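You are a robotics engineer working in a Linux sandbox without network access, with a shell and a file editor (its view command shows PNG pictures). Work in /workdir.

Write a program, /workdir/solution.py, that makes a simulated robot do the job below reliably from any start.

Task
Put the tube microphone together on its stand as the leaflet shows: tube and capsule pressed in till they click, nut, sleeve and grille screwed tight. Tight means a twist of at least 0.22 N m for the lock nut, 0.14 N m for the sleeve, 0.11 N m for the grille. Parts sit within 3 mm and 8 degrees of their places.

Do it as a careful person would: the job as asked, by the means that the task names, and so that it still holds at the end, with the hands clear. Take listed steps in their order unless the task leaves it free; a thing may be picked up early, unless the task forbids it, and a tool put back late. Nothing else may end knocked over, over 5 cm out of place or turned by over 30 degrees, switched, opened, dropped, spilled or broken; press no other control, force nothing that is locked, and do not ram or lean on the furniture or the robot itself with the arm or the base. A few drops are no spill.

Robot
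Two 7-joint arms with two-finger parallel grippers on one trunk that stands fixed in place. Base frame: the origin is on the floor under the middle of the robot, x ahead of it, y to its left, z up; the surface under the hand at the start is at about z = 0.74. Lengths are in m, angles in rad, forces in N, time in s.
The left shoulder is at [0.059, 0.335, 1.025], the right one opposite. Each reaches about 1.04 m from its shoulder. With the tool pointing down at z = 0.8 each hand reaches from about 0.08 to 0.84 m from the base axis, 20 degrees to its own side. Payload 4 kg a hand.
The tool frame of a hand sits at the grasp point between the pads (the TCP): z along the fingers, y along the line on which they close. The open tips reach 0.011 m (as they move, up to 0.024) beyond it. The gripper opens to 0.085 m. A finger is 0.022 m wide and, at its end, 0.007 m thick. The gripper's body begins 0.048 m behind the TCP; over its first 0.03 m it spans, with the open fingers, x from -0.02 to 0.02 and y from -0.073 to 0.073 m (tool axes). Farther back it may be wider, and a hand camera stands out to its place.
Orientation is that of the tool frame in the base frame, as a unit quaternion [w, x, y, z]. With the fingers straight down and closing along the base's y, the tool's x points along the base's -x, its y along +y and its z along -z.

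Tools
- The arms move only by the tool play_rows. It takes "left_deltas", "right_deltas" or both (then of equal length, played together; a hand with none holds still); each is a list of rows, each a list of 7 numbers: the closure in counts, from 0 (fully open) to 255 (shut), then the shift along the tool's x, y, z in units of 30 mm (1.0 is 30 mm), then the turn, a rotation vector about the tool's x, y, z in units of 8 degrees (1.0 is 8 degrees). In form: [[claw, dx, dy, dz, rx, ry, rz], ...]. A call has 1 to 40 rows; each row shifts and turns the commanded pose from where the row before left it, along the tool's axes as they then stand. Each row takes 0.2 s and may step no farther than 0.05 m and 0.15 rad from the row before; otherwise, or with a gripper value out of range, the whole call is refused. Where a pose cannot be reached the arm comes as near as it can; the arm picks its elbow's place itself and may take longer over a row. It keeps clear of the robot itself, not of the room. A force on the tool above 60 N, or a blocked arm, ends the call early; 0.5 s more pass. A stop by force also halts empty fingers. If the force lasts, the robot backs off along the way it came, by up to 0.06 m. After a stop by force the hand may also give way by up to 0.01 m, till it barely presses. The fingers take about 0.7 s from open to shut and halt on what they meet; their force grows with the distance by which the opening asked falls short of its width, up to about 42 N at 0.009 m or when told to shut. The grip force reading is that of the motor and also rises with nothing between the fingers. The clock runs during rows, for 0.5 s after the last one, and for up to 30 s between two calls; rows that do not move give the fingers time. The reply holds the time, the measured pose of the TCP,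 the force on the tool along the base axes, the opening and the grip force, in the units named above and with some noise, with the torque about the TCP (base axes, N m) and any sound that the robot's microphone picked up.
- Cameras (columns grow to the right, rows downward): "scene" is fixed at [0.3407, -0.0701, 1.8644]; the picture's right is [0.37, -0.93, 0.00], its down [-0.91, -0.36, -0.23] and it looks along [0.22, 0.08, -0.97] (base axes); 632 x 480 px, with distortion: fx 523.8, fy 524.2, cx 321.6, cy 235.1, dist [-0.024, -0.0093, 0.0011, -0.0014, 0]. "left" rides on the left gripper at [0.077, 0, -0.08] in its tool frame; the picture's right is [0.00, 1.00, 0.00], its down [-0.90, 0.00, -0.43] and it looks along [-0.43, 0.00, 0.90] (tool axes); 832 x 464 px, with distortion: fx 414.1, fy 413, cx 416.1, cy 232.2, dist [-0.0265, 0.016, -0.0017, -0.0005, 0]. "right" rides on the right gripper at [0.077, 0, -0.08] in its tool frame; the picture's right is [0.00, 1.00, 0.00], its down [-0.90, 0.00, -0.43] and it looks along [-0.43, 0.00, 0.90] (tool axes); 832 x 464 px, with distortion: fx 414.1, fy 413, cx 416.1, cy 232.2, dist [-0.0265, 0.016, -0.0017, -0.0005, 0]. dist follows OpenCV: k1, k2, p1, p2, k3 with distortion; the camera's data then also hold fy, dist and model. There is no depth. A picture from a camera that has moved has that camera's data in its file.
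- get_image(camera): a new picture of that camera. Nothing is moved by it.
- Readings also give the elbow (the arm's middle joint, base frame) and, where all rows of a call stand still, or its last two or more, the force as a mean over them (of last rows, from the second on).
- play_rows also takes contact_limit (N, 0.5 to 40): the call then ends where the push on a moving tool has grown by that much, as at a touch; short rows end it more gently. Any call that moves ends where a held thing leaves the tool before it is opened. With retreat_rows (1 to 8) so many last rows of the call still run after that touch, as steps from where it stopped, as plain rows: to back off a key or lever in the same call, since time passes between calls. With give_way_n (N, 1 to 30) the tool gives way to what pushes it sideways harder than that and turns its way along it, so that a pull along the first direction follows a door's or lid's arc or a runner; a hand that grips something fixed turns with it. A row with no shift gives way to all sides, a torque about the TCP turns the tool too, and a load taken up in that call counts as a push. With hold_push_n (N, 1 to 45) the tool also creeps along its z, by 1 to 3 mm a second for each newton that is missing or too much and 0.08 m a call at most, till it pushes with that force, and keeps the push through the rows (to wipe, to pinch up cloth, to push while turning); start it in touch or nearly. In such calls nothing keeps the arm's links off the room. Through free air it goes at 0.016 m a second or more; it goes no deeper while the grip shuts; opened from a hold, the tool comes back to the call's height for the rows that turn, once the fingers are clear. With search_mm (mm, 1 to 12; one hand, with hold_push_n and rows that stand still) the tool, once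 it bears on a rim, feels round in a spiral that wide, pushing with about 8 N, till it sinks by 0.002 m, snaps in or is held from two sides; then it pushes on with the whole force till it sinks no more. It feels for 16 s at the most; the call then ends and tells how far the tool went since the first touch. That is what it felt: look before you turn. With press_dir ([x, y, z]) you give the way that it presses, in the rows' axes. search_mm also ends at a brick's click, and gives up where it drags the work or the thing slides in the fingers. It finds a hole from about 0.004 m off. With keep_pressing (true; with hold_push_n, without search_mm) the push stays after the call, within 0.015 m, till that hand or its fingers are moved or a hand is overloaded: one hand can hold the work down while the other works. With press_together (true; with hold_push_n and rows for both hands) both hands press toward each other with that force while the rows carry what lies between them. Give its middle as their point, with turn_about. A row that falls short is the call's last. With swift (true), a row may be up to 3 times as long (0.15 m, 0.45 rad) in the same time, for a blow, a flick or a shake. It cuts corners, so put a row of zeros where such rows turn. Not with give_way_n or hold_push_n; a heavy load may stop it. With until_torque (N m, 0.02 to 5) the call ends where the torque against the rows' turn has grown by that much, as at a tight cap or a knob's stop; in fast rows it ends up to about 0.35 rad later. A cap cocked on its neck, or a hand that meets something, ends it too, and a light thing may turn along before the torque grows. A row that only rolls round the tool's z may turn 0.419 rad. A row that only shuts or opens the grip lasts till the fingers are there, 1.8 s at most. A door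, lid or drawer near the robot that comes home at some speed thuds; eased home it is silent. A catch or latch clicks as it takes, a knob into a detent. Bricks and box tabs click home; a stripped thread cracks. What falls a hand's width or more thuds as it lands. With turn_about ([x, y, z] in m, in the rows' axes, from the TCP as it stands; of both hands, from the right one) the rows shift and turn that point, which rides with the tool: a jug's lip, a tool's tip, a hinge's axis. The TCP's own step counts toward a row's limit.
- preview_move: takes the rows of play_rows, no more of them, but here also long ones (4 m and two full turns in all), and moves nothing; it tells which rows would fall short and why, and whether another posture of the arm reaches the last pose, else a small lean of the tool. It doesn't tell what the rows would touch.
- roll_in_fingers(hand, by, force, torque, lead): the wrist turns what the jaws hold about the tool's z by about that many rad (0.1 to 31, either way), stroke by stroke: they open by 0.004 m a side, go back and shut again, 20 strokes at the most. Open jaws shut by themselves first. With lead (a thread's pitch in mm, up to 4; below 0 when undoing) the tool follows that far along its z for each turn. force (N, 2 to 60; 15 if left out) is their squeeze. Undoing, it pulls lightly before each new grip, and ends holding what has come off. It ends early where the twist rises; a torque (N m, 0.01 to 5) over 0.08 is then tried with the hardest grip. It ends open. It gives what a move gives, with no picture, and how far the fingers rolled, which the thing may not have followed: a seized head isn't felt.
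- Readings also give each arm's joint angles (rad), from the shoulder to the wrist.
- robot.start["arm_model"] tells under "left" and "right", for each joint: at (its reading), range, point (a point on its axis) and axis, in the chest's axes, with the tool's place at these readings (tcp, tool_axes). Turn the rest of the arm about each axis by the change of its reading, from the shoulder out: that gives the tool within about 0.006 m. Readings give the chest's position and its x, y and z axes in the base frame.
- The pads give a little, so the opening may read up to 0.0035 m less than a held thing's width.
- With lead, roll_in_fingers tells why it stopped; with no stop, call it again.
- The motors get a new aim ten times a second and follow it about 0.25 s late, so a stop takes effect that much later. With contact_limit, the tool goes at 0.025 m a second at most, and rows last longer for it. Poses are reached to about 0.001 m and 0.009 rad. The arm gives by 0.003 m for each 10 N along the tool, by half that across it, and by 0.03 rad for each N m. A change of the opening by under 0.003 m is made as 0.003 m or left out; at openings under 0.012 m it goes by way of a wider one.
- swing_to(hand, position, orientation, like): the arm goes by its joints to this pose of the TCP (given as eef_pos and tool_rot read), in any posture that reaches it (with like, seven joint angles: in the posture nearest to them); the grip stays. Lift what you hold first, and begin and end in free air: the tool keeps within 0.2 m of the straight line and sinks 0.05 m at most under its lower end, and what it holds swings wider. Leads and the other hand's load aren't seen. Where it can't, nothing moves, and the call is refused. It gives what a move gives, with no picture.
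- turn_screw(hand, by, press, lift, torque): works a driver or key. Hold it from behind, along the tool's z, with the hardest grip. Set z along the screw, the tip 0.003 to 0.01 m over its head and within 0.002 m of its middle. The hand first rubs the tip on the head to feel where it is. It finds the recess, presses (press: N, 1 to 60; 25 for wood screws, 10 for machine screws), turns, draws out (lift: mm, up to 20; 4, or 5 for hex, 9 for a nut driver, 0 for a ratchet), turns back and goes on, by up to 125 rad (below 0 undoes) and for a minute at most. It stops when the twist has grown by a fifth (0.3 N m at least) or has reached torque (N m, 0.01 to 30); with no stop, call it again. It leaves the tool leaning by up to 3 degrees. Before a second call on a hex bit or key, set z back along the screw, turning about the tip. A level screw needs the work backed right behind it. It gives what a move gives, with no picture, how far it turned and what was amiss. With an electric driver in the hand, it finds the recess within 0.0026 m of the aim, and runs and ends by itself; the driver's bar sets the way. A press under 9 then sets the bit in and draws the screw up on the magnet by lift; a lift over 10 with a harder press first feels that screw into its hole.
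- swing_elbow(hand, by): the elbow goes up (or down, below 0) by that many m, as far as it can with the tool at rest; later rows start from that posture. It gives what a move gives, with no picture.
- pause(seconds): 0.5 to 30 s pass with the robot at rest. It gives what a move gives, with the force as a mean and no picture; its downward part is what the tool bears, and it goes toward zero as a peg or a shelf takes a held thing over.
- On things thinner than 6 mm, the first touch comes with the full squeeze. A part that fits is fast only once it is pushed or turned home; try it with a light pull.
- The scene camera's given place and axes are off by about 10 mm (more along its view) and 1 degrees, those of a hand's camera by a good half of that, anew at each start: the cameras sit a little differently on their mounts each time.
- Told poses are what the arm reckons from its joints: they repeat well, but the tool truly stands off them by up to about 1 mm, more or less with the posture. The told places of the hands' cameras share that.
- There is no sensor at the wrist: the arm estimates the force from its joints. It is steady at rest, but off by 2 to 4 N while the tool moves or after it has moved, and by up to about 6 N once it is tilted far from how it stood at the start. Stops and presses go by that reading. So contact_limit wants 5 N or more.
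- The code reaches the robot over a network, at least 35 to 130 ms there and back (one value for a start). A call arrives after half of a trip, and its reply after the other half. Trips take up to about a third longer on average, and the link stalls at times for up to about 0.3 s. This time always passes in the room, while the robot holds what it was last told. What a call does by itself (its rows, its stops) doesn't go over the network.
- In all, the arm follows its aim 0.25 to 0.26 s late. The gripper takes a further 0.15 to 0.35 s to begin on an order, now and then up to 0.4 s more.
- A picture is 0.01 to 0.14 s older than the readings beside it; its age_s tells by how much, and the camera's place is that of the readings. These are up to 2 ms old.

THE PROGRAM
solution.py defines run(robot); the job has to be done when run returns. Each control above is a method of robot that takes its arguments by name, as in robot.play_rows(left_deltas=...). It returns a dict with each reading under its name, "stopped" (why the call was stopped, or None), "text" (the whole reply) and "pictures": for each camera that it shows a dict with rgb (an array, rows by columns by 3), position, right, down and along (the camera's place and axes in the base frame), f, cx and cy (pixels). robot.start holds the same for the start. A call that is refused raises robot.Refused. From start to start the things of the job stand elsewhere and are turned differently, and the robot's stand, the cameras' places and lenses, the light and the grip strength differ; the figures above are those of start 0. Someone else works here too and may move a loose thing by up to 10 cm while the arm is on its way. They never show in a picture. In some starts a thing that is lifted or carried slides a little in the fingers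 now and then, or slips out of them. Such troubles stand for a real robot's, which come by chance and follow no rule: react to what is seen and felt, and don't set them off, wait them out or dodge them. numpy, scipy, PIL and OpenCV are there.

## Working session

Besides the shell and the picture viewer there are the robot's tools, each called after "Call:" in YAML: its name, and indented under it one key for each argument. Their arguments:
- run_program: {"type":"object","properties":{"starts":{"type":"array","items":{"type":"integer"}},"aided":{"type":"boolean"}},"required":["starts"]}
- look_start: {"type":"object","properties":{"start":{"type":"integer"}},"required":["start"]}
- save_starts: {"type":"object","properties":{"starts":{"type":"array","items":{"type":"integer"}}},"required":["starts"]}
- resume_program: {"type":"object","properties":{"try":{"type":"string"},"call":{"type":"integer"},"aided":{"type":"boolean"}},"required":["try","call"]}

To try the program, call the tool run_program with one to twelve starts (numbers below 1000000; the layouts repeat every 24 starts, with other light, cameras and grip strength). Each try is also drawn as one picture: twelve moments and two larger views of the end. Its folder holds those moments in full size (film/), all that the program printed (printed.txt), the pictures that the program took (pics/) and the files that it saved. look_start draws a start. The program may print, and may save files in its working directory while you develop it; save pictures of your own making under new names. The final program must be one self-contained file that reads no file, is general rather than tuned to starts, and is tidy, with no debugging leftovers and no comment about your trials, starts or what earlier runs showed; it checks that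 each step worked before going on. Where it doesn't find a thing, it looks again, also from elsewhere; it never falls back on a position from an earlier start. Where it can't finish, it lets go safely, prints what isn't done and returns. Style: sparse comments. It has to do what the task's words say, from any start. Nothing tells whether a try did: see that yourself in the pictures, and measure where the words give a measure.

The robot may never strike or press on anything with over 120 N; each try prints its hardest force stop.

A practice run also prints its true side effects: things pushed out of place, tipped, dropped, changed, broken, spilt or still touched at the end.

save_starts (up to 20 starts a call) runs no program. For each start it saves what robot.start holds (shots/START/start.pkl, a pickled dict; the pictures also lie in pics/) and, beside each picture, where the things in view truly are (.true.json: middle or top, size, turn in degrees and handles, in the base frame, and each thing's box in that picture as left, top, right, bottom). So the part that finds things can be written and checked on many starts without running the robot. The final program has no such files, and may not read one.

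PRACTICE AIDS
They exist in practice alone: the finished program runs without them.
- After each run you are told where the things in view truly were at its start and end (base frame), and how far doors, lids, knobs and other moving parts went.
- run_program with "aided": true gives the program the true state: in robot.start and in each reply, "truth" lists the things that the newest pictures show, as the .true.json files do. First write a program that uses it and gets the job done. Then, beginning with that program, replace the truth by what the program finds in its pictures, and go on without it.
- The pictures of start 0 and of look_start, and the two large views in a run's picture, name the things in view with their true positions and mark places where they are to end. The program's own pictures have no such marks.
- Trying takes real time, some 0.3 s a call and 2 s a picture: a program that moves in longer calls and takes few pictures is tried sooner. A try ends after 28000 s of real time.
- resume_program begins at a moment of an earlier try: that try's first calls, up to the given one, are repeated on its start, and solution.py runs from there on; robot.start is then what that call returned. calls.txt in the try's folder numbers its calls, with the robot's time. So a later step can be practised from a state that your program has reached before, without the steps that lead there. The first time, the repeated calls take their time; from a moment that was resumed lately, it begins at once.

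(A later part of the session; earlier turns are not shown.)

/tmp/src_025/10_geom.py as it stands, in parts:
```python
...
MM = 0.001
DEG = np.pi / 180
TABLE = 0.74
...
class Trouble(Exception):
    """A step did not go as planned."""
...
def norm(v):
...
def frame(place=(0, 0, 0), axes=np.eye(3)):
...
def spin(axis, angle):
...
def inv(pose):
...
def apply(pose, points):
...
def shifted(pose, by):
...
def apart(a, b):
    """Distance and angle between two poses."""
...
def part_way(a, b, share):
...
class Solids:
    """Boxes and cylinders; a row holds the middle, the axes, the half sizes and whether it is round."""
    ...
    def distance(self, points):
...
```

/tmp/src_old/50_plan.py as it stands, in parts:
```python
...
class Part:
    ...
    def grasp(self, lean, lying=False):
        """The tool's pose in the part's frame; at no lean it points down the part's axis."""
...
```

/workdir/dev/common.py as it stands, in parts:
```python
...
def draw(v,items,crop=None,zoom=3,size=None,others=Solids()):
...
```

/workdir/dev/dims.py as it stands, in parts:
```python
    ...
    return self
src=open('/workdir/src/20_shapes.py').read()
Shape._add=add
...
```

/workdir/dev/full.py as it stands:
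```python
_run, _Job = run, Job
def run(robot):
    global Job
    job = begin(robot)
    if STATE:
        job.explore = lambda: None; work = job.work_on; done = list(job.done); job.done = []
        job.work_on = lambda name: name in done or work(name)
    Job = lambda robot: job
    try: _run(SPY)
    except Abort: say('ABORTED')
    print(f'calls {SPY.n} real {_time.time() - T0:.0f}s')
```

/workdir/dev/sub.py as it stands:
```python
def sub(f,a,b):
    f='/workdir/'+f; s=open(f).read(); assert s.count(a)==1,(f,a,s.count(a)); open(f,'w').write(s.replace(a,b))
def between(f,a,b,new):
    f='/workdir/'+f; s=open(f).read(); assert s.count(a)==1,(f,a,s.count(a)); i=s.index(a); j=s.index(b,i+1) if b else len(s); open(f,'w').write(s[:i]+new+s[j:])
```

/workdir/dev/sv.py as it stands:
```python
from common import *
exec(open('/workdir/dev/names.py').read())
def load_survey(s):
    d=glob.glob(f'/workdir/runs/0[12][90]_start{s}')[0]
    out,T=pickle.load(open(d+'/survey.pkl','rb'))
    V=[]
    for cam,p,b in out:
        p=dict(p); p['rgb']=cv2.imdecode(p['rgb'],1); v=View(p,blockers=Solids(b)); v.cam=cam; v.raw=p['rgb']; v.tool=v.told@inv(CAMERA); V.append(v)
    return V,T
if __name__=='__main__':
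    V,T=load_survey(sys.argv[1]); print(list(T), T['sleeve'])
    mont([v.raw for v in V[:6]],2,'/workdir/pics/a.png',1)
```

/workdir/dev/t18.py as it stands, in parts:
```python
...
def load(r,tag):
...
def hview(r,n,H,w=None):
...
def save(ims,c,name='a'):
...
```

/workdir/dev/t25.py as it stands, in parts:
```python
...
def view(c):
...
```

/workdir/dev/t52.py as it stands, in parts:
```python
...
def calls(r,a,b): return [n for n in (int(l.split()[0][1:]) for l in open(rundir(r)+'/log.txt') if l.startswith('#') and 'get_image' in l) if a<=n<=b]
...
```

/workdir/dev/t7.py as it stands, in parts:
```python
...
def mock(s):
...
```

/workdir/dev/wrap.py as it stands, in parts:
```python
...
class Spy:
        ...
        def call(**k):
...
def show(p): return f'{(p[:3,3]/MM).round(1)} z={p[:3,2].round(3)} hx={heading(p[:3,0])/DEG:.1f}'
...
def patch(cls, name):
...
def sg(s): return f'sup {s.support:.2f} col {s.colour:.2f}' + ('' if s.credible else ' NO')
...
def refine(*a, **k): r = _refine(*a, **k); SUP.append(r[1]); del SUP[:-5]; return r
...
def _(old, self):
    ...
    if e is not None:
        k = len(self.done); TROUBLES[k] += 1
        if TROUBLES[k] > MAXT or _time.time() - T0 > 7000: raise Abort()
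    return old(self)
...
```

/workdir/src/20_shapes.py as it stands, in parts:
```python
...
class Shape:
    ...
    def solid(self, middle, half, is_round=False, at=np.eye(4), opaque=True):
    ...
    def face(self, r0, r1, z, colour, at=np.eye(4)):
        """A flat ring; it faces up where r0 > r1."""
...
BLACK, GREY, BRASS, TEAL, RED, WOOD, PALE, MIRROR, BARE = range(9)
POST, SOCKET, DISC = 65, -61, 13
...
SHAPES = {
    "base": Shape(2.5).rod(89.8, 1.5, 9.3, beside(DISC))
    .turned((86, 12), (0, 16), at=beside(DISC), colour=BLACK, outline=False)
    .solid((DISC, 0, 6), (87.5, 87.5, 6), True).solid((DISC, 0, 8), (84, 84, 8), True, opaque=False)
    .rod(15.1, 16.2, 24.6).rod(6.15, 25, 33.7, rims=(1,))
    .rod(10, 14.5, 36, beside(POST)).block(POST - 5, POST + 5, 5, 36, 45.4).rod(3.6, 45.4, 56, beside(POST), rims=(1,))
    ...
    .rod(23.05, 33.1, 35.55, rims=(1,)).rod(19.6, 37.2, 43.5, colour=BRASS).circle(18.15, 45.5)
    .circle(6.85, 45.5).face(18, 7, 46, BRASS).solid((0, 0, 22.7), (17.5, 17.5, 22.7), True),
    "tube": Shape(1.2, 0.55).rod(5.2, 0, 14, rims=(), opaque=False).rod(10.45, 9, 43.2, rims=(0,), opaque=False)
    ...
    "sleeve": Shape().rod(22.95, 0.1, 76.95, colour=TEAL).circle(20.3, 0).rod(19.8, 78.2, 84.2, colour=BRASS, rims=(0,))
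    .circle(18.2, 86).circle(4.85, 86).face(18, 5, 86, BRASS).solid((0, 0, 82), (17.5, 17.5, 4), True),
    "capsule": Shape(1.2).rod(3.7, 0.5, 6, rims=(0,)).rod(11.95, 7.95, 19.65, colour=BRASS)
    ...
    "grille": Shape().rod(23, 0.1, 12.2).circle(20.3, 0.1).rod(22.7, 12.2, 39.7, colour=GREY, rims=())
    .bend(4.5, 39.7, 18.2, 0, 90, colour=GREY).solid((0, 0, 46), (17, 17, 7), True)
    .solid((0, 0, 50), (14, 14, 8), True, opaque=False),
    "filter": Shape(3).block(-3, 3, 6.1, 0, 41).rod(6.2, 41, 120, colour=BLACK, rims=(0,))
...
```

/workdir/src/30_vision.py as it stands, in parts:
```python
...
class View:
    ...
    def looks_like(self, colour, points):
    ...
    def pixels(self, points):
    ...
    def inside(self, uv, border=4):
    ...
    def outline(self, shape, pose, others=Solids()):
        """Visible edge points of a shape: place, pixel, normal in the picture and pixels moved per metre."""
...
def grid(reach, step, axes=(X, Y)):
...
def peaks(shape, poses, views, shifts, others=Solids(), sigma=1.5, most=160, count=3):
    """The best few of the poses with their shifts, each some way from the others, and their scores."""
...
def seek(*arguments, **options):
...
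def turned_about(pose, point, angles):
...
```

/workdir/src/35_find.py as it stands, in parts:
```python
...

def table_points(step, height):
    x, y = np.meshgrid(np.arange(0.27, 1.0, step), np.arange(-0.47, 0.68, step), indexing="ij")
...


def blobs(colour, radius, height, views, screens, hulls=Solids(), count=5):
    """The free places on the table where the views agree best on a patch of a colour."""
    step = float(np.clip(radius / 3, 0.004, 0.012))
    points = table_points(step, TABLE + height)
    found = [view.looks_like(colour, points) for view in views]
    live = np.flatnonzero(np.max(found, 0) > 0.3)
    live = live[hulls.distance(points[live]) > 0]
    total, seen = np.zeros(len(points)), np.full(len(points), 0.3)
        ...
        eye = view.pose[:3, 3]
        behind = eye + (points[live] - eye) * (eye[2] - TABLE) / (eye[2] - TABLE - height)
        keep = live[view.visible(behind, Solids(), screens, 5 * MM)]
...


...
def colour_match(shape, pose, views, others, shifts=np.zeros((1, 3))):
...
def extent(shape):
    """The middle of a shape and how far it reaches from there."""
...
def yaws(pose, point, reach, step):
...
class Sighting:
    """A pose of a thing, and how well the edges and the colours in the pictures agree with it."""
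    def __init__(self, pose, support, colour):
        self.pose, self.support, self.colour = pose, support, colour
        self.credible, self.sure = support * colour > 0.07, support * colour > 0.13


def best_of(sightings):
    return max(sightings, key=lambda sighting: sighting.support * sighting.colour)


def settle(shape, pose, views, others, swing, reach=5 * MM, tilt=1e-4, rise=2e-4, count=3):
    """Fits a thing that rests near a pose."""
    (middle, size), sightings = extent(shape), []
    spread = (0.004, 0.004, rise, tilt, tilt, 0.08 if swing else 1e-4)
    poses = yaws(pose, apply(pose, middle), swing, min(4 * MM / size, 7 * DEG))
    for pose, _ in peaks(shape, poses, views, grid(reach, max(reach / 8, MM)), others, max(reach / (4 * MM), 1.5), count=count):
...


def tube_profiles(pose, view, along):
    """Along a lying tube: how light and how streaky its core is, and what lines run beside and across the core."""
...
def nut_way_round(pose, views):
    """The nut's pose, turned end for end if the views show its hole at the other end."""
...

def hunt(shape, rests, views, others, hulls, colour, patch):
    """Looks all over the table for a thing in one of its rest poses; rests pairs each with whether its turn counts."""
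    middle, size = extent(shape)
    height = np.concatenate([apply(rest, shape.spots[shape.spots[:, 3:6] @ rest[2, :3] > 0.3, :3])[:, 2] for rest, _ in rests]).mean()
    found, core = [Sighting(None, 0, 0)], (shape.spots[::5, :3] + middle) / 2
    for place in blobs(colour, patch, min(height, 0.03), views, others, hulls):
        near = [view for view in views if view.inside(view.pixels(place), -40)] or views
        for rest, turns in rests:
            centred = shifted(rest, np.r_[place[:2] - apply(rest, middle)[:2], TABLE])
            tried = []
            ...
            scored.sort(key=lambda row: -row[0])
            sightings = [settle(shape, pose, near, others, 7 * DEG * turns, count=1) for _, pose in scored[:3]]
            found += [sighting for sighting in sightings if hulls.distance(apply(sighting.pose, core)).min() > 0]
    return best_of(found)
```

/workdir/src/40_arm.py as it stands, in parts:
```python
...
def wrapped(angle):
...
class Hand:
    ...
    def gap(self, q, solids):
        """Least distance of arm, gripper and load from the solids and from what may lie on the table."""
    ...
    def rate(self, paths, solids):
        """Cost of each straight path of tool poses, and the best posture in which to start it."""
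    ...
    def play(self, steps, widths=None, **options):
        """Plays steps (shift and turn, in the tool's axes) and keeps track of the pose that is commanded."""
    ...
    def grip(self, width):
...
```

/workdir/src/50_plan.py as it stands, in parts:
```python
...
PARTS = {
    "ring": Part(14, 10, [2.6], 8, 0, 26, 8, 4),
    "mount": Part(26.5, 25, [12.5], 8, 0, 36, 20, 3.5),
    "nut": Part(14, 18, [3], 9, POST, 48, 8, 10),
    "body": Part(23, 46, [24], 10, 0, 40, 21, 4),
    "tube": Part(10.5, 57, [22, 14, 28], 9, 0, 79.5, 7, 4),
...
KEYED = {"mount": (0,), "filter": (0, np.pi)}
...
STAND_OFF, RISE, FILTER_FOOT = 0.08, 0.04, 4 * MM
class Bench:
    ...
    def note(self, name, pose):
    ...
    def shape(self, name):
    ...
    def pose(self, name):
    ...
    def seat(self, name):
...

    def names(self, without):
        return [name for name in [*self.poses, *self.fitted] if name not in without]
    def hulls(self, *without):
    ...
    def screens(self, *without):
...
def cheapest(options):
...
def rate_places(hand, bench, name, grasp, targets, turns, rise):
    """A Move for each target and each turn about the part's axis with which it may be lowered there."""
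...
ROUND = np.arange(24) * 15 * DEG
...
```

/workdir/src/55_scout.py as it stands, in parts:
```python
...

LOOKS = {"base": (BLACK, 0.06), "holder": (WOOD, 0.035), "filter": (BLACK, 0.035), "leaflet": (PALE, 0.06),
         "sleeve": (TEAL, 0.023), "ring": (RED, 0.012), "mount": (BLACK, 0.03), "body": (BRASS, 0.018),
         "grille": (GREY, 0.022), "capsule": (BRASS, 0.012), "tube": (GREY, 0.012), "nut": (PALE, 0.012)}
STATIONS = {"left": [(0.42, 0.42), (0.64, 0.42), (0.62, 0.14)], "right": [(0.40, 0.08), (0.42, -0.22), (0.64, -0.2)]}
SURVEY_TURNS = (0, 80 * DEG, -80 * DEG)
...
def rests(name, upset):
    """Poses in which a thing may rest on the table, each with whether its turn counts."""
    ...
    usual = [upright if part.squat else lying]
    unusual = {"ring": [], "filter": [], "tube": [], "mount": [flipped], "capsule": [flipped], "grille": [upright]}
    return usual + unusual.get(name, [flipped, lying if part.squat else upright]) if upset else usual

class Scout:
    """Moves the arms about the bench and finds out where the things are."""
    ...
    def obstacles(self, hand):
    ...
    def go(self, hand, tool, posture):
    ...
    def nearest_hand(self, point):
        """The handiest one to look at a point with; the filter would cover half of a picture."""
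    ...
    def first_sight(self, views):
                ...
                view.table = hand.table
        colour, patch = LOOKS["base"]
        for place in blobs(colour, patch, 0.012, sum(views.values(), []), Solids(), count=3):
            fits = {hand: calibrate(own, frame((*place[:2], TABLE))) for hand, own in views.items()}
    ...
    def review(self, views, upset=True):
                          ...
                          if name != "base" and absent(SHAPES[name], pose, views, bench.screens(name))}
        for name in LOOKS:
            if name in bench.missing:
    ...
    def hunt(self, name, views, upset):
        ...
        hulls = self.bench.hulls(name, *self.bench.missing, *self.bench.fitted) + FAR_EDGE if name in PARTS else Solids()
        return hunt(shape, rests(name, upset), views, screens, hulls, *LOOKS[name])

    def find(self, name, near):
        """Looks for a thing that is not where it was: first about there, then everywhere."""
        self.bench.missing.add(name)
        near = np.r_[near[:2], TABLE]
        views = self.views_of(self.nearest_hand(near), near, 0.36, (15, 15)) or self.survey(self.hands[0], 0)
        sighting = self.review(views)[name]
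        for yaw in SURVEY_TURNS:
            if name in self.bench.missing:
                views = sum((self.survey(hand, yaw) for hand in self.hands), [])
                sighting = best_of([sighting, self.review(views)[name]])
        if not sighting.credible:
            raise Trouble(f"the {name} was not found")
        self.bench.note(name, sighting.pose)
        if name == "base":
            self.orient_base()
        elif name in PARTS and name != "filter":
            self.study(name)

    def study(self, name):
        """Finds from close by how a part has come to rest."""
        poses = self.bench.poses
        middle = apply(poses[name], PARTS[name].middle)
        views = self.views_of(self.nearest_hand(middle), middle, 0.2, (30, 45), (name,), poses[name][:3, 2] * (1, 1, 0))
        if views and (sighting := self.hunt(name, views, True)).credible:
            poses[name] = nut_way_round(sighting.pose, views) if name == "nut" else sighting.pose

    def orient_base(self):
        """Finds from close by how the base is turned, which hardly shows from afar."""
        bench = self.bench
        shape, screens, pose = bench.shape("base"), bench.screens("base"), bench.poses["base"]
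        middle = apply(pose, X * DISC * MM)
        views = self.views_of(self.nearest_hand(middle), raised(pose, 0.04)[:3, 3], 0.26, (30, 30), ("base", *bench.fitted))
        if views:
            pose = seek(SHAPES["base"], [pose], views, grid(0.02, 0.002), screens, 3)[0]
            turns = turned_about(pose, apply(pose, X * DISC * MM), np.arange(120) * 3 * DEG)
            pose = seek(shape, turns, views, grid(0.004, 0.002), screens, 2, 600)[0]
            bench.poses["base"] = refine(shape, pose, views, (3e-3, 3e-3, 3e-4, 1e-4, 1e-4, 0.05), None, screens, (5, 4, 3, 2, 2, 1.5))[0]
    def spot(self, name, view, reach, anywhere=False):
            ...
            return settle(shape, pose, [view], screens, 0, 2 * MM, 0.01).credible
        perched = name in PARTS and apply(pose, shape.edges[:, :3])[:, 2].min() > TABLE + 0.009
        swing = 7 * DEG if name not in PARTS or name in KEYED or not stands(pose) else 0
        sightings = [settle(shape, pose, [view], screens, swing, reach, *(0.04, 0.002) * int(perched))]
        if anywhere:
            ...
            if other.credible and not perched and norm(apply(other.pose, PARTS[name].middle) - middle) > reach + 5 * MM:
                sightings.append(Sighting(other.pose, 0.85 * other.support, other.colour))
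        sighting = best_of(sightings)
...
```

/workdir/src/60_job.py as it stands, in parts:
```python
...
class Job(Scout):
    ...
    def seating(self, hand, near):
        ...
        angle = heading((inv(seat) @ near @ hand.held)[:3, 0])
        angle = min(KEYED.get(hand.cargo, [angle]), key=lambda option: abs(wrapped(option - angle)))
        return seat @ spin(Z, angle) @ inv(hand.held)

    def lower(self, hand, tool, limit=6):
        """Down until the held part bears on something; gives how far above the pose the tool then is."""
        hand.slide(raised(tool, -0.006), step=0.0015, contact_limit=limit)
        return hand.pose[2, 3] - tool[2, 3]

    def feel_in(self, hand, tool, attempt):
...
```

```bash
cd /workdir/dev; cat > e1.py <<'E'
from sub import *
F='src/35_find.py'
sub(F,'''def table_points(step, height):''','''TABLE_TOP = np.array([0.6, 0.1, TABLE]), 1.0  # a level top that things may lie on: its middle and its radius


def table_points(step, height):''')
sub(F,'''def blobs(colour, radius, height, views, screens, hulls=Solids(), count=5):
    """The free places on the table where the views agree best on a patch of a colour."""
    step = float(np.clip(radius / 3, 0.004, 0.012))
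    points = table_points(step, TABLE + height)
    found = [view.looks_like(colour, points) for view in views]
    live = np.flatnonzero(np.max(found, 0) > 0.3)
''','''def blobs(colour, radius, height, views, screens, hulls=Solids(), top=TABLE_TOP, count=5):
    """The free places on a top where the views agree best on a patch of a colour."""
    step, (middle, reach) = float(np.clip(radius / 3, 0.004, 0.012)), top
    points = table_points(step, middle[2] + height)
    found = [view.looks_like(colour, points) for view in views]
    live = np.flatnonzero((np.max(found, 0) > 0.3) & (norm(points - middle) < reach))
''')
sub(F,'''(eye[2] - TABLE) / (eye[2] - TABLE - height)''','''(eye[2] - middle[2] - 4 * MM) / (eye[2] - middle[2] - height)''')
sub(F,'''def settle(shape, pose, views, others, swing, reach=5 * MM, tilt=1e-4, rise=2e-4, count=3):
    """Fits a thing that rests near a pose."""
    (middle, size), sightings = extent(shape), []
    spread = (0.004, 0.004, rise, tilt, tilt, 0.08 if swing else 1e-4)
''','''def settle(shape, pose, views, others, swing, reach=5 * MM, tilt=1e-4, rise=2e-4, count=3):
    """Fits a thing that rests near a pose."""
    (middle, size), sightings = extent(shape), []
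    spread = (0.004, 0.004, rise, tilt, tilt, 0.08 if swing else 1e-4)
''')
sub(F,'''def hunt(shape, rests, views, others, hulls, colour, patch):
    """Looks all over the table for a thing in one of its rest poses; rests pairs each with whether its turn counts."""
    middle, size = extent(shape)
''','''def hunt(shape, rests, views, others, hulls, colour, patch, top):
    """Looks all over a top for a thing in one of its rest poses; rests pairs each with whether its turn counts."""
    (middle, size), play = extent(shape), () if top is TABLE_TOP else PERCHED
''')
sub(F,'''min(height, 0.03), views, others, hulls):''','''min(height, 0.03), views, others, hulls, top):''')
sub(F,'''apply(rest, middle)[:2], TABLE])''','''apply(rest, middle)[:2], top[0][2]])''')
sub(F,'''7 * DEG * turns, count=1) for''','''7 * DEG * turns, 5 * MM, *play, count=1) for''')
sub(F,'''apply(sighting.pose, core)).min() > 0]''','''apply(sighting.pose, core)).min() > -2 * MM]''')
sub(F,'''its middle and its radius
''','''its middle and its radius
PERCHED = 0.05, 2 * MM  # how far the tilt and the height of a thing that is not flat on the table may be off
''')
F='src/55_scout.py'
between(F,'''    unusual = {"ring": []''','''class Scout''','''    unusual = {"ring": [lying], "filter": [], "tube": [], "mount": [flipped], "capsule": [flipped]}
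    return usual + unusual.get(name, [flipped, lying if part.squat else upright]) if upset else usual


''')
sub(F,'''        return hunt(shape, rests(name, upset), views, screens, hulls, *LOOKS[name])
''','''        tops = [TABLE_TOP] + [self.bench.disc()] * (upset and name in PARTS and "base" not in self.bench.missing)
        return best_of([hunt(shape, rests(name, upset), views, screens, hulls, *LOOKS[name], top) for top in tops])
''')
sub(F,'''perched = name in PARTS and apply(pose, shape.edges[:, :3])[:, 2].min() > TABLE + 0.009''','''perched = name in PARTS and self.bench.on_base(name)''')
sub(F,'''*(0.04, 0.002) * int(perched))''','''*PERCHED * int(perched))''')
F='src/50_plan.py'
sub(F,'''    def names(self, without):''','''    def disc(self):
        """The top of the base's disc: its middle and its radius."""
        return apply(self.poses["base"], (DISC * MM, 0, 14 * MM)), 0.1

    def on_base(self, name):
        middle, reach = self.disc()
        return norm((apply(self.poses[name], PARTS[name].middle) - middle)[:2]) < reach

    def names(self, without):''')
sub('src/20_shapes.py','''.solid((0, 0, 46), (17, 17, 7), True)
''','''.face(0, 19, 0, BLACK).solid((0, 0, 46), (17, 17, 7), True)
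''')
F='src/60_job.py'
sub(F,'''        angle = min(KEYED.get(hand.cargo, [angle]), key=lambda option: abs(wrapped(option - angle)))
        return seat @ spin(Z, angle) @ inv(hand.held)
''','''        angle = min(KEYED.get(hand.cargo, [angle]), key=lambda option: abs(wrapped(option - angle)))
        tool = seat @ spin(Z, angle) @ inv(hand.held)
        if apart(tool, near)[1] > 12 * DEG:
            hand.grasp.tool = inv(hand.held)
            if not np.isfinite(rate_places(hand, self.bench, hand.cargo, hand.grasp, [seat], [angle], RISE)[0].cost):
                raise Trouble("it has turned too far in the fingers")
        return tool
''')
E
python3 e1.py; cat > t61.py <<'E'
from t52 import *
class S(Scout):
    def __init__(s,b): s.bench=b
for r,sets in (('032_start251',[(288,290),(292,297),(305,307),(309,311),(337,340)]),('032_start257',[(308,310),(357,360),(312,314,317,321,323,325)])):
    b,H=load(r,'grille'); b.missing.add('grille'); s=S(b)
    for ns in sets:
        V=[hview(r,n,H,0.054) for n in ns]; t=time.time(); x=s.hunt('grille',V,True); print(r,ns,show(x.pose),round(x.support,2),round(x.colour,2),round(time.time()-t,1))
E
python3 t61.py
```

```text
032_start251 (288, 290) [636.8  -20.74 798.17] z=[-0. -0. -1.] hx=-0.0 0.54 0.97 4.7
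032_start251 (292, 297) [636.65 -20.75 797.95] z=[-0.  0. -1.] hx=0.0 0.57 0.96 4.4
032_start251 (305, 307) [636.47 -20.51 797.91] z=[-0.  0. -1.] hx=-0.0 0.57 0.98 4.6
032_start251 (309, 311) [636.8  -20.76 798.17] z=[-0. -0. -1.] hx=0.0 0.58 0.95 4.9
032_start251 (337, 340) [639.27 -19.98 798.5 ] z=[ 0. -0. -1.] hx=0.0 0.46 0.94 4.1
032_start257 (308, 310) [485.67 133.21 811.79] z=[ 0.017  0.027 -0.999] hx=-0.0 0.16 0.92 3.9
032_start257 (357, 360) [466.09 115.61 778.38] z=[-0.088 -0.996 -0.025] hx=-91.1 0.14 0.85 3.8
032_start257 (312, 314, 317, 321, 323, 325) [ 883.79 -283.43  763.  ] z=[ 0.386 -0.922 -0.   ] hx=-66.3 0.3 0.91 6.4
```

```bash
cd /workdir/dev; cat t11.py; cat > e2.py <<'E'
from sub import *
F='src/35_find.py'
between(F,'''def hunt(shape, rests''',None,'''def hunt(shape, rest, turns, views, others, hulls, patch, top):
    """Looks all over a top for a thing in a rest pose, by the colour that it then shows from above."""
    (middle, size), play = extent(shape), () if top is TABLE_TOP else PERCHED
    upper = shape.spots[shape.spots[:, 3:6] @ rest[2, :3] > 0.3]
    colour = np.bincount(upper[:, 6].astype(int)).argmax()
    height = min(apply(rest, upper[upper[:, 6] == colour, :3])[:, 2].mean(), 0.03 if size > 0.1 else 0.1)
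    found, core = [Sighting(None, 0, 0)], (shape.spots[::5, :3] + middle) / 2
    for place in blobs(colour, patch, height, views, others, hulls, top):
        near = [view for view in views if view.inside(view.pixels(place), -40)] or views
        centred, tried = shifted(rest, np.r_[place[:2] - apply(rest, middle)[:2], top[0][2]]), []
        for pose in turned_about(centred, place, ROUND if turns else [0]):
            for reach in (0.6 * size, 0.15 * size):
                shifts = grid(reach, reach / 4)
                match = colour_match(shape, pose, near, others, shifts)
                pose = shifted(pose, shifts[(match - 0.2 * norm(shifts)).argmax()])
            tried.append((match.max(), pose))
        best = max(match for match, _ in tried)
        if best < max(0.3, 0.7 * best_of(found).colour):
            continue
        step, scored = 0.02 * size + 0.5 * MM, []
        for match, pose in tried:
            if match > 0.8 * best:
                poses = yaws(pose, apply(pose, middle), 5 * DEG if turns and size > 0.05 else 0, 5 * DEG)
                pose, score = seek(shape, poses, near, grid((12 if size > 0.2 else 6) * step, step), others, 1.5 + 10 * size)
                scored.append((score * match, pose))
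        scored.sort(key=lambda row: -row[0])
        sightings = [settle(shape, pose, near, others, 7 * DEG * turns, 5 * MM, *play, count=1) for _, pose in scored[:3]]
        found += [sighting for sighting in sightings if hulls.distance(apply(sighting.pose, core)).min() > -2 * MM]
    return best_of(found)
''')
F='src/55_scout.py'
between(F,'LOOKS = {','STATIONS','''# In the order in which the things are looked for: the radius of the patch of colour that each shows from above.
PATCHES = {"base": 0.06, "holder": 0.035, "filter": 0.035, "leaflet": 0.06, "sleeve": 0.023, "ring": 0.012,
           "mount": 0.03, "body": 0.018, "grille": 0.022, "capsule": 0.012, "tube": 0.012, "nut": 0.012}
''')
sub(F,'''        colour, patch = LOOKS["base"]
        for place in blobs(colour, patch, 0.012,''','''        for place in blobs(BLACK, PATCHES["base"], 0.012,''')
sub(F,'for name in LOOKS:','for name in PATCHES:')
sub(F,'''hunt(shape, rests(name, upset), views, screens, hulls, *LOOKS[name], top) for top in tops])''','''hunt(shape, *rest, views, screens, hulls, PATCHES[name], top)
                        for rest in rests(name, upset) for top in tops])''')
sub('src/20_shapes.py','''.face(18, 5, 86, BRASS).solid''','''.face(18, 5, 86, BRASS).face(0, 19, 0, BLACK)
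    .solid''')
E
python3 e2.py; python3 t61.py; python3 -c "
from common import *
for n,s in SHAPES.items():
    for rest,_ in rests(n,True):
        u=s.spots[s.spots[:,3:6]@rest[2,:3]>0.3]
        print(n,rest[2,:3].round(),np.bincount(u[:,6].astype(int)) if len(u) else None, round(extent(s)[1],3))
"
```

```text
from t7 import *
R=pickle.load(open('sv_truth.pkl','rb'))
for s in map(int,sys.argv[1:]):
    V,T=load_survey(s); V=V[:6]; mounts,poses=R[s]; job=Job(mock(s)); B=job.bench; t0=time.time()
    views={h:[v for v in V if v.cam==h.side] for h in job.hands}
    job.first_sight(views); line=f'{s} {time.time()-t0:.0f}s base {apart(B.poses["base"],poses["base"])[0]/MM:.1f} '+' '.join(f'{apart(h.mount,mounts[h.side])[0]/MM:.1f}' for h in job.hands)
    log={}; h0=job.hunt
    job.hunt=lambda n,v,u: log.setdefault(n,h0(n,v,u))
    job.review(V,False)
    for n,g in log.items():
        if g.pose is None: line+=f' | {n} NONE'; continue
        p=g.pose; m=extent(SHAPES[n])[0]
        d=norm(apply(p,m)-apply(poses[n],m))/MM if n in poses else 0; ax=2 if n in('sleeve','grille','capsule','tube','ring','nut','body') else 0; a=np.degrees(np.arccos(np.clip(p[:3,ax]@poses[n][:3,ax],-1,1))) if n in poses else 0
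        if d>4 or a>6 or g.support<0.2 or g.colour<0.7: line+=f' | {n[:4]} {g.support:.2f} {g.colour:.2f}'+(f' **{d:.0f}mm {a:.0f}d' if d>4 or a>6 else '')
    print(line,B.missing,f'{time.time()-t0:.0f}s',flush=True)
032_start251 (288, 290) [636.81 -20.75 798.16] z=[-0. -0. -1.] hx=-0.0 0.54 0.97 5.4
032_start251 (292, 297) [636.65 -20.75 797.95] z=[-0.  0. -1.] hx=0.0 0.57 0.96 5.7
032_start251 (305, 307) [636.47 -20.51 797.91] z=[-0.  0. -1.] hx=-0.0 0.57 0.98 5.8
032_start251 (309, 311) [636.8  -20.75 798.17] z=[-0. -0. -1.] hx=0.0 0.59 0.95 5.3
032_start251 (337, 340) [639.27 -19.98 798.51] z=[ 0. -0. -1.] hx=0.0 0.46 0.94 4.8
032_start257 (308, 310) [485.62 133.53 811.87] z=[-0.006  0.044 -0.999] hx=0.0 0.17 0.91 5.0
032_start257 (357, 360) [462.74 115.71 776.34] z=[-0.152 -0.988  0.019] hx=74.6 0.18 0.86 3.7
032_start257 (312, 314, 317, 321, 323, 325) [ 875.47 -263.68  763.  ] z=[ 0.388 -0.921 -0.   ] hx=-66.7 0.17 0.93 6.7
base [0. 0. 1.] [920] 0.094
ring [0. 0. 1.] [ 0  0  0  0 45] 0.015
ring [1. 0. 0.] [ 0  0  0  0 39] 0.015
mount [0. 0. 1.] [421] 0.064
mount [ 0.  0. -1.] [385] 0.064
nut [0. 0. 1.] [ 0  0  0  0  0  0  0 51] 0.016
nut [ 0.  0. -1.] [ 0  0  0  0  0  0  0 56] 0.016
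nut [1. 0. 0.] [ 0  0  0  0  0  0  0 55] 0.016
body [0. 0. 1.] [ 0  0 59] 0.032
body [ 0.  0. -1.] None 0.032
body [1. 0. 0.] [15  0 26] 0.032
tube [1. 0. 0.] [ 0 97] 0.027
sleeve [1. 0. 0.] [  0   0  26 285] 0.049
sleeve [ 0.  0. -1.] [76] 0.049
sleeve [0. 0. 1.] [ 0  0 54] 0.049
capsule [1. 0. 0.] [ 0  0 91] 0.018
capsule [ 0.  0. -1.] [ 0  0 60] 0.018
grille [1. 0. 0.] [  0 153] 0.037
grille [ 0.  0. -1.] [76] 0.037
grille [0. 0. 1.] [  0 145] 0.037
filter [1. 0. 0.] [187] 0.107
holder [0. 0. 1.] [  0   0   0   0   0 234] 0.111
leaflet [0. 0. 1.] [ 14   0   0   0   0   0 494   0  78] 0.257
```

```bash
cd /workdir/dev; python3 - <<'E'
from sub import *
sub('src/20_shapes.py','''.face(18, 7, 46, BRASS).solid''','''.face(18, 7, 46, BRASS).face(0, 21, 0, MIRROR).solid''')
E
cat > t62.py <<'E'
from t52 import *
r='032_start257'; b,H=load(r,'grille'); b.missing.add('grille'); ims=[]
for ns in [(308,310),(357,360)]:
    V=[hview(r,n,H,0.054) for n in ns]; sc=b.screens('grille'); sh=SHAPES['grille']
    P_=blobs(BLACK,0.022,0.058,V,sc,b.hulls('grille')); print(np.round(P_,3))
    for p in P_[:1]:
        s=settle(sh,frame((p[0],p[1],TABLE))@PARTS['grille'].flipped,V,sc,0,0.012); print(show(s.pose),s.support,s.colour)
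        s=settle(sh,s.pose,V,sc,0.1,0.012,0.2,0.004); print(show(s.pose),s.support,s.colour)
    ims+=[draw(v,[(sh,s.pose)],size=330) for v in V]
save(ims,4)
E
python3 t62.py
```

```text
[[ 0.439 -0.03   0.798]
 [ 0.439  0.014  0.798]
 [ 0.27  -0.037  0.798]
 [ 0.395 -0.03   0.798]]
[436.94 -26.9  798.03] z=[-0. -0. -1.] hx=0.0 0.1350143388415936 0.8279034711050395
[432.54 -27.62 793.57] z=[-0.036  0.032 -0.999] hx=0.0 0.14839973670758586 0.8794986372931471
[[ 0.835 -0.169  0.798]
 [ 0.27  -0.199  0.798]
 [ 0.879 -0.162  0.798]
 [ 0.27  -0.155  0.798]
 [ 0.27  -0.111  0.798]]
[ 812.07 -180.75  797.89] z=[ 0.  0. -1.] hx=0.0 0.06013854211079202 0.0072176109707686766
[ 814.46 -175.99  792.3 ] z=[-0.223 -0.009 -0.975] hx=6.3 0.29281137427235376 0.00684931506849315
```

View /workdir/pics/a.png

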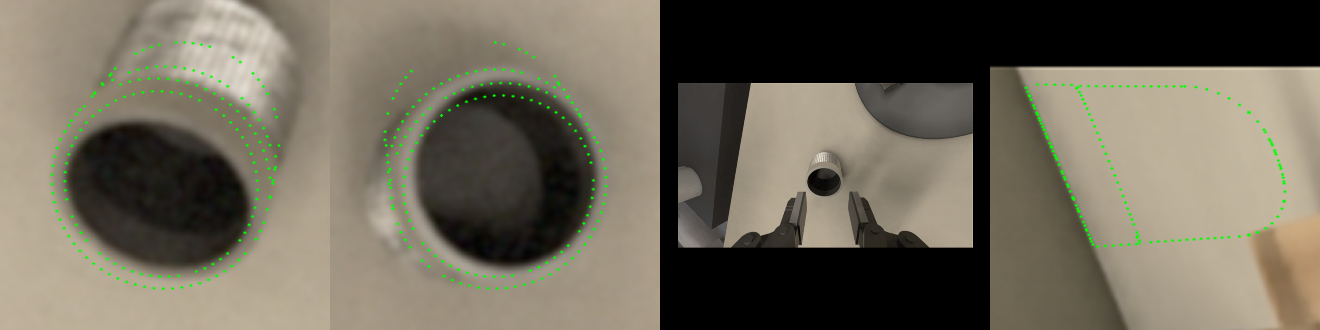

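```bash
cd /workdir/dev; cat > t62.py <<'E'
from t52 import *
r='032_start257'; b,H=load(r,'grille'); b.missing.add('grille'); ims=[]; sh=SHAPES['grille']; sc=b.screens('grille')
print(calls(r,420,500))
for ns,c in [((308,310,357,360,366),(0.445,-0.015)),((431,433,437,440),(0.634,0.28)),((491,493),(0.629,0.277))]:
    V=[hview(r,n,H,0.054) for n in ns]
    poses=[frame((*c,TABLE+0.029))@spin(Z,a)@spin(Y,t*DEG)@frame(-Z*0.029) for t in range(110,181,10) for a in ROUND]
    best=[]
    for p,s in peaks(sh,poses,V,grid(0.02,0.002),sc,3,count=4):
        best.append(refine(sh,p,V,(3e-3,3e-3,3e-3,0.1,0.1,0.1),frame(apply(p,Z*0.029)),sc,(6,5,4,3,2,2,1.5)))
    p,s=max(best,key=lambda x:x[1]); print(show(p),s,np.degrees(np.arccos(p[2,2])),apply(p,Z*0.029), apply(p,sh.skin[:,:3])[:,2].min())
    ims+=[draw(v,[(sh,p)],size=260) for v in V]
save(ims,6)
E
python3 t62.py
```

```text
[424, 431, 433, 437, 440, 442, 444, 447, 452, 454, 456, 463, 468, 470, 472, 475, 484, 491, 493]
[435.97 -28.45 794.84] z=[-0.438 -0.022 -0.899] hx=1.5 0.2816141060664888 153.9994035305549 [ 0.4233 -0.0291  0.7688] 0.7389933738371652
[639.97 282.69 795.29] z=[-0.361 -0.259 -0.896] hx=44.4 0.20022341972860935 153.62139205421866 [0.6295 0.2752 0.7693] 0.7395280518640096
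[637.44 286.99 794.91] z=[-0.319 -0.309 -0.896] hx=45.9 0.2875201494969827 153.59710797442446 [0.6282 0.278  0.7689] 0.7391476874919547
```

View /workdir/pics/a.png

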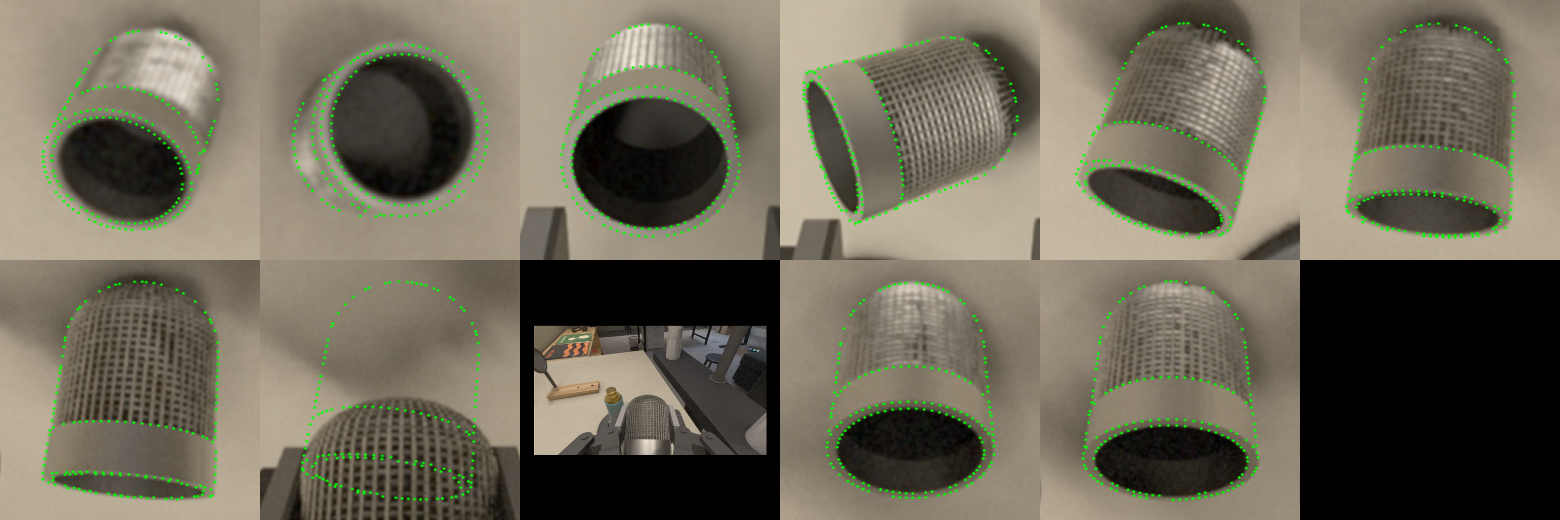

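```bash
cd /workdir/dev; cat > e3.py <<'E'
from sub import *
F='src/35_find.py'
sub(F,'''def tube_profiles(''','''def slanted(shape, place, views, others):
    """Fits a round thing that rests at any slant on a top, about over a place on it."""
    middle, points, poses, sightings = extent(shape)[0], np.vstack([shape.edges, shape.skin])[:, :3], [], []
    for tilt in np.arange(15, 166, 15) * DEG:
        tipped = spin(Y, tilt) @ frame(-middle)
        poses += turned_about(shifted(tipped, place - Z * apply(tipped, points)[:, 2].min()), place, ROUND)
    for pose, _ in peaks(shape, poses, views, grid(0.021, 0.003), others, 4, count=8):
        spread = (3e-3, 3e-3, 2e-3, 0.1, 0.1, 0.1)
        pose, support = refine(shape, pose, views, spread, frame(apply(pose, middle)), others, (7, 5, 4, 3, 2, 1.5, 1.5))
        sightings.append(Sighting(pose, support, colour_match(shape, pose, views, others)[0]))
    return best_of(sightings)


def tube_profiles(''')
sub(F,'''support * colour > 0.07, support * colour > 0.13
''','''support * colour > 0.07, support * colour > 0.13

    def doubted(self, share):
        return Sighting(self.pose, share * self.support, self.colour)
''')
sub(F,'''> -2 * MM]
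    return best_of(found)''','''> -2 * MM]
    return best_of(found).doubted(0.6 if play else 1)''')
F='src/55_scout.py'
between(F,'''    def find(self, name, near):''','''    def orient_base''','''    def find(self, name, near):
        """Looks for a thing that is not where it was: first about there, then everywhere."""
        bench, near, best = self.bench, np.r_[near[:2], TABLE], Sighting(None, 0, 0)
        for k, yaw in enumerate((0, *SURVEY_TURNS)):
            bench.missing.add(name)
            views = [] if k else self.views_of(self.nearest_hand(near), near, 0.36, (15, 15))
            sighting = self.review(views or sum((self.survey(hand, yaw) for hand in self.hands), []))[name]
            if sighting.credible and name in PARTS and name != "filter":
                sighting = self.study(name, sighting)
            best = best_of([best, sighting])
            if best.sure if name in PARTS else best.credible:
                break
        if not best.credible:
            bench.missing.add(name)
            raise Trouble(f"the {name} was not found")
        bench.note(name, best.pose)
        if name == "base":
            self.orient_base()

    def study(self, name, sighting):
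        """Finds from close by how a part has come to rest."""
        bench = self.bench
        bench.note(name, sighting.pose)
        middle = apply(sighting.pose, PARTS[name].middle)
        views = self.views_of(self.nearest_hand(middle), middle, 0.2, (30, 45), (name,), sighting.pose[:3, 2] * (1, 1, 0))
        if not views:
            return sighting
        sighting = self.hunt(name, views, True)
        if name not in KEYED:
            place = np.r_[middle[:2], (bench.disc() if bench.on_base(name) else TABLE_TOP)[0][2]]
            sighting = best_of([sighting, slanted(SHAPES[name], place, views, bench.screens(name)).doubted(0.75)])
        if name == "nut":
            sighting.pose = nut_way_round(sighting.pose, views)
        return sighting

''')
sub(F,'Sighting(other.pose, 0.85 * other.support, other.colour)','other.doubted(0.85)')
E
python3 e3.py; cat >> t61.py <<'E'
        if ns in ((292,297),(309,311),(357,360)):
            t=time.time(); x=slanted(SHAPES['grille'],np.array([0.437,-0.02,TABLE] if '257' in r else [0.63,-0.01,TABLE]),V,b.screens('grille')); print('   slanted',show(x.pose),round(x.support,2),round(x.colour,2),round(time.time()-t,1))
E
python3 t61.py;  (python3 t11.py $(seq 100 111) > /tmp/a.txt & python3 t11.py $(seq 112 123) > /tmp/b.txt; wait); cat /tmp/a.txt /tmp/b.txt | cut -c1-200
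```

```text
032_start251 (288, 290) [636.81 -20.75 798.16] z=[-0. -0. -1.] hx=-0.0 0.54 0.97 4.8
032_start251 (292, 297) [636.65 -20.75 797.95] z=[-0.  0. -1.] hx=0.0 0.57 0.96 4.8
   slanted [636.79 -21.28 798.27] z=[-0.02   0.066 -0.998] hx=-104.7 0.32 0.95 2.1
032_start251 (305, 307) [636.47 -20.51 797.91] z=[-0.  0. -1.] hx=-0.0 0.57 0.98 4.8
032_start251 (309, 311) [636.8  -20.75 798.17] z=[-0. -0. -1.] hx=0.0 0.59 0.95 4.6
   slanted [636.55 -20.63 795.2 ] z=[ 0.193  0.079 -0.978] hx=-165.0 0.2 0.93 2.3
032_start251 (337, 340) [639.27 -19.98 798.51] z=[ 0. -0. -1.] hx=0.0 0.46 0.94 4.1
032_start257 (308, 310) [437.53 -26.8  798.05] z=[-0.  0. -1.] hx=0.0 0.15 0.8 4.3
032_start257 (357, 360) [462.74 115.71 776.34] z=[-0.152 -0.988  0.019] hx=74.6 0.11 0.86 3.4
   slanted [435.96 -28.66 794.7 ] z=[-0.439 -0.028 -0.898] hx=15.9 0.44 0.94 2.2
032_start257 (312, 314, 317, 321, 323, 325) [ 875.47 -263.68  763.  ] z=[ 0.388 -0.921 -0.   ] hx=-66.7 0.17 0.93 5.9
100 3s base 1.8 0.0 0.0 | filt 0.48 0.65 set() 34s
101 5s base 0.5 0.0 0.0 | caps 0.24 0.73 **1mm 7d set() 33s
102 4s base 2.3 0.0 0.0 | filt 0.58 0.53 | leaf 0.44 0.94 **5mm 0d | caps 0.28 0.71 **1mm 9d set() 43s
103 5s base 0.8 0.0 0.0 | leaf 0.40 0.91 **5mm 0d set() 41s
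104 4s base 4.3 0.3 0.9 | leaf 0.38 0.90 **4mm 0d | body 0.17 0.81 | gril 0.19 0.94 | caps 0.17 0.72 **2mm 11d {'capsule'} 43s
105 4s base 1.3 0.1 0.0 set() 44s
106 5s base 1.3 0.0 0.0 set() 36s
107 4s base 2.0 0.0 0.0 | filt 0.54 0.65 set() 40s
108 4s base 1.6 0.1 0.0 | leaf 0.41 0.93 **4mm 0d | slee 0.33 0.84 **6mm 180d set() 38s
109 5s base 2.6 0.0 0.0 | filt 0.54 0.69 | leaf 0.35 0.95 **4mm 0d | nut 0.25 0.66 set() 43s
110 4s base 2.8 0.1 0.0 | filt 0.49 0.68 set() 38s
111 4s base 0.5 0.0 0.1 | caps 0.14 0.84 **442mm 179d {'capsule'} 29s
112 3s base 1.3 0.0 0.0 | leaf 0.42 0.91 **4mm 0d | tube 0.25 0.94 **2mm 180d set() 31s
113 3s base 0.8 0.0 0.0 | leaf 0.29 0.94 **5mm 0d | slee 0.26 0.70 set() 41s
114 3s base 0.9 0.0 0.0 | filt 0.62 0.68 set() 36s
115 5s base 2.2 0.0 0.0 | leaf 0.43 0.92 **5mm 0d set() 40s
116 4s base 0.8 0.0 0.1 set() 36s
117 4s base 1.3 0.0 0.1 | leaf 0.40 0.93 **4mm 0d set() 42s
118 5s base 0.6 0.0 0.0 | leaf 0.42 0.94 **4mm 0d set() 34s
119 4s base 1.4 0.0 0.0 set() 36s
120 5s base 4.0 0.0 0.2 | filt 0.31 0.71 **4mm 1d | leaf 0.41 0.94 **6mm 0d | gril 0.19 0.91 | caps 0.18 0.81 set() 36s
121 4s base 0.4 0.1 0.1 | leaf 0.35 0.92 **5mm 0d set() 36s
122 4s base 0.8 0.1 0.1 set() 38s
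123 4s base 1.0 0.0 0.0 | leaf 0.41 0.89 **5mm 0d set() 38s
```

```bash
cd /workdir/dev; cat > t63.py <<'E'
from t7 import *
R=pickle.load(open('sv_truth.pkl','rb')); s=111
V,T=load_survey(s); V=V[:6]; mounts,poses=R[s]; job=Job(mock(s)); B=job.bench
job.first_sight({h:[v for v in V if v.cam==h.side] for h in job.hands})
for n in poses:
    if n not in('capsule','tube','nut'): B.note(n,poses[n])
p=poses['capsule']; sh=SHAPES['capsule']; sc=B.screens('capsule'); print(show(p))
print(np.round(blobs(BRASS,0.012,0.02,V,sc,B.hulls()),3))
x=settle(sh,p,V,sc,7*DEG); print(show(x.pose),x.support,x.colour)
ims=[draw(v,[(sh,x.pose)],size=250) for v in V if len(v.outline(sh,x.pose)[0])>5]
cv2.imwrite('../pics/a.png',np.hstack(ims)[...,::-1])
E
python3 t63.py
```

```text
[572.44 -12.74 752.  ] z=[-0.996 -0.087  0.   ] hx=-175.0
[[ 0.502 -0.442  0.76 ]
 [ 0.458 -0.446  0.76 ]
 [ 0.498 -0.47   0.76 ]
 [ 0.442 -0.47   0.76 ]
 [ 0.554 -0.014  0.76 ]]
[572.71 -12.39 751.71] z=[-0.995 -0.099 -0.   ] hx=6.5 0.26977587561583166 0.7978893268278388
```

View /workdir/pics/a.png

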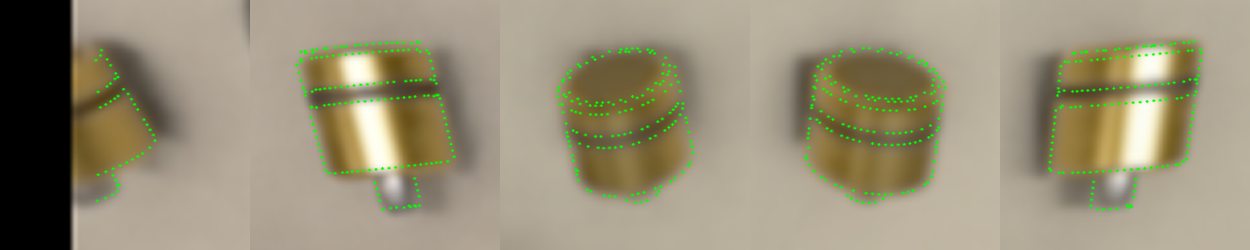

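```bash
cd /workdir/dev; python3 - <<'E'
from sub import *
sub('src/35_find.py','top=TABLE_TOP, count=5):','top=TABLE_TOP, count=8):')
E
python3 t11.py 111 104
cat > chaos.py <<'E'
MAXT = 5
TN = dict(ring='rubber ring', mount='shock mount', nut='lock nut', body='microphone body', tube='vacuum tube', sleeve='sleeve', capsule='capsule', grille='grille', filter='pop filter')
DROPPED = set(); DROP = globals().get('DROP') or list(TN)
def tell(name, tag):
    for cam in ('scene', 'left', 'right'):
        r = SPY._r.get_image(camera=cam) if False else SPY.get_image(camera=cam)
        T = r.get('truth'); T = T if isinstance(T, list) else T.get('things', [])
        for t in T:
            if t['name'] == TN[name]:
                note('TRUTH', tag, name, t['centre'], 'yaw', t['yaw'], 'tilt', t['tilt'], t.get('foot_top_z')); return t
    note('TRUTH', tag, name, 'unseen')
@patch(Job, 'place')
def _(old, self, hand):
    name = hand.cargo
    if name in DROPPED or name not in DROP: return old(self, hand)
    DROPPED.add(name); B = self.bench
    rng = np.random.default_rng(int(abs(B.poses['base'][0, 3]) * 100) * 100 + len(self.done) + SALT)
    move = cheapest(rate_places(hand, B, name, hand.grasp, [B.seat(name)], KEYED.get(name, ROUND), PARTS[name].sinks + RISE))
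    disc = rng.random() < DISC_SHARE and name not in ('mount', 'filter')
    for _ in range(300):
        share = rng.uniform(0, 1); tool = part_way(hand.pose, move.tool, share) @ spin(Y, rng.normal(0, 15) * DEG)
        a = rng.uniform(0, 6.28)
        xy = B.disc()[0][:2] + 0.066 * np.array([np.cos(a), np.sin(a)]) if disc else hand.pose[:2, 3] + share * (move.tool[:2, 3] - hand.pose[:2, 3])
        if not disc and norm(xy - B.disc()[0][:2]) < 0.12 and _ < 200: continue
        pts = apply(tool @ hand.held, SHAPES[name].edges[:, :3]); mid = apply(tool @ hand.held, PARTS[name].middle)
        tool = shifted(tool, np.r_[xy - mid[:2], TABLE + 0.014 * disc + rng.uniform(0.025, 0.09) - pts[:, 2].min()])
        cost, q = hand.rate(tool[None, None], self.obstacles(hand))
        if np.isfinite(cost[0]) and hand.gap(q, self.obstacles(hand))[0] > 0.008: break
    else: return old(self, hand)
    self.go(hand, tool, q[0]); w = hand.asked
    hand.play([np.zeros(6)] * 6, [hand.width + 0.006] * 6); hand.call('pause', seconds=2); hand.grip(w)
    note('DROP', name, 'disc' if disc else 'table', show(tool @ hand.held), 'disc at', B.disc()[0].round(3)); tell(name, 'dropped')
    raise Trouble('test drop')
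@patch(Job, 'find')
def _(old, self, name, near):
    try: old(self, name, near)
    finally:
        if name in TN:
            name in self.bench.poses and note('FOUND', name, name in self.bench.missing, self.middle_of(name).round(3), 'tilt', round(np.degrees(np.arccos(np.clip(self.bench.poses[name][2, 2], -1, 1)))))
            tell(name, 'found')
_slanted = slanted
def slanted(*a): s = _slanted(*a); note('slanted', show(s.pose), sg(s)); return s
E
echo "SALT=0; DISC_SHARE=0.4" > cfg.py; cd ..; python3 dev/build.py dev/cfg.py dev/chaos.py dev/full.py; sed -i 's/_time.time() - T0 > 7000/_time.time() - T0 > 5000/' dev/wrap.py; python3 dev/build.py dev/cfg.py dev/chaos.py dev/full.py
```

```text
111 5s base 0.5 0.0 0.1 set() 46s
104 4s base 4.3 0.3 0.9 | hold 0.32 0.94 **4mm 1d | leaf 0.40 0.91 **4mm 0d | body 0.17 0.81 | gril 0.19 0.94 | caps 0.17 0.72 **2mm 11d {'capsule'} 59s
```

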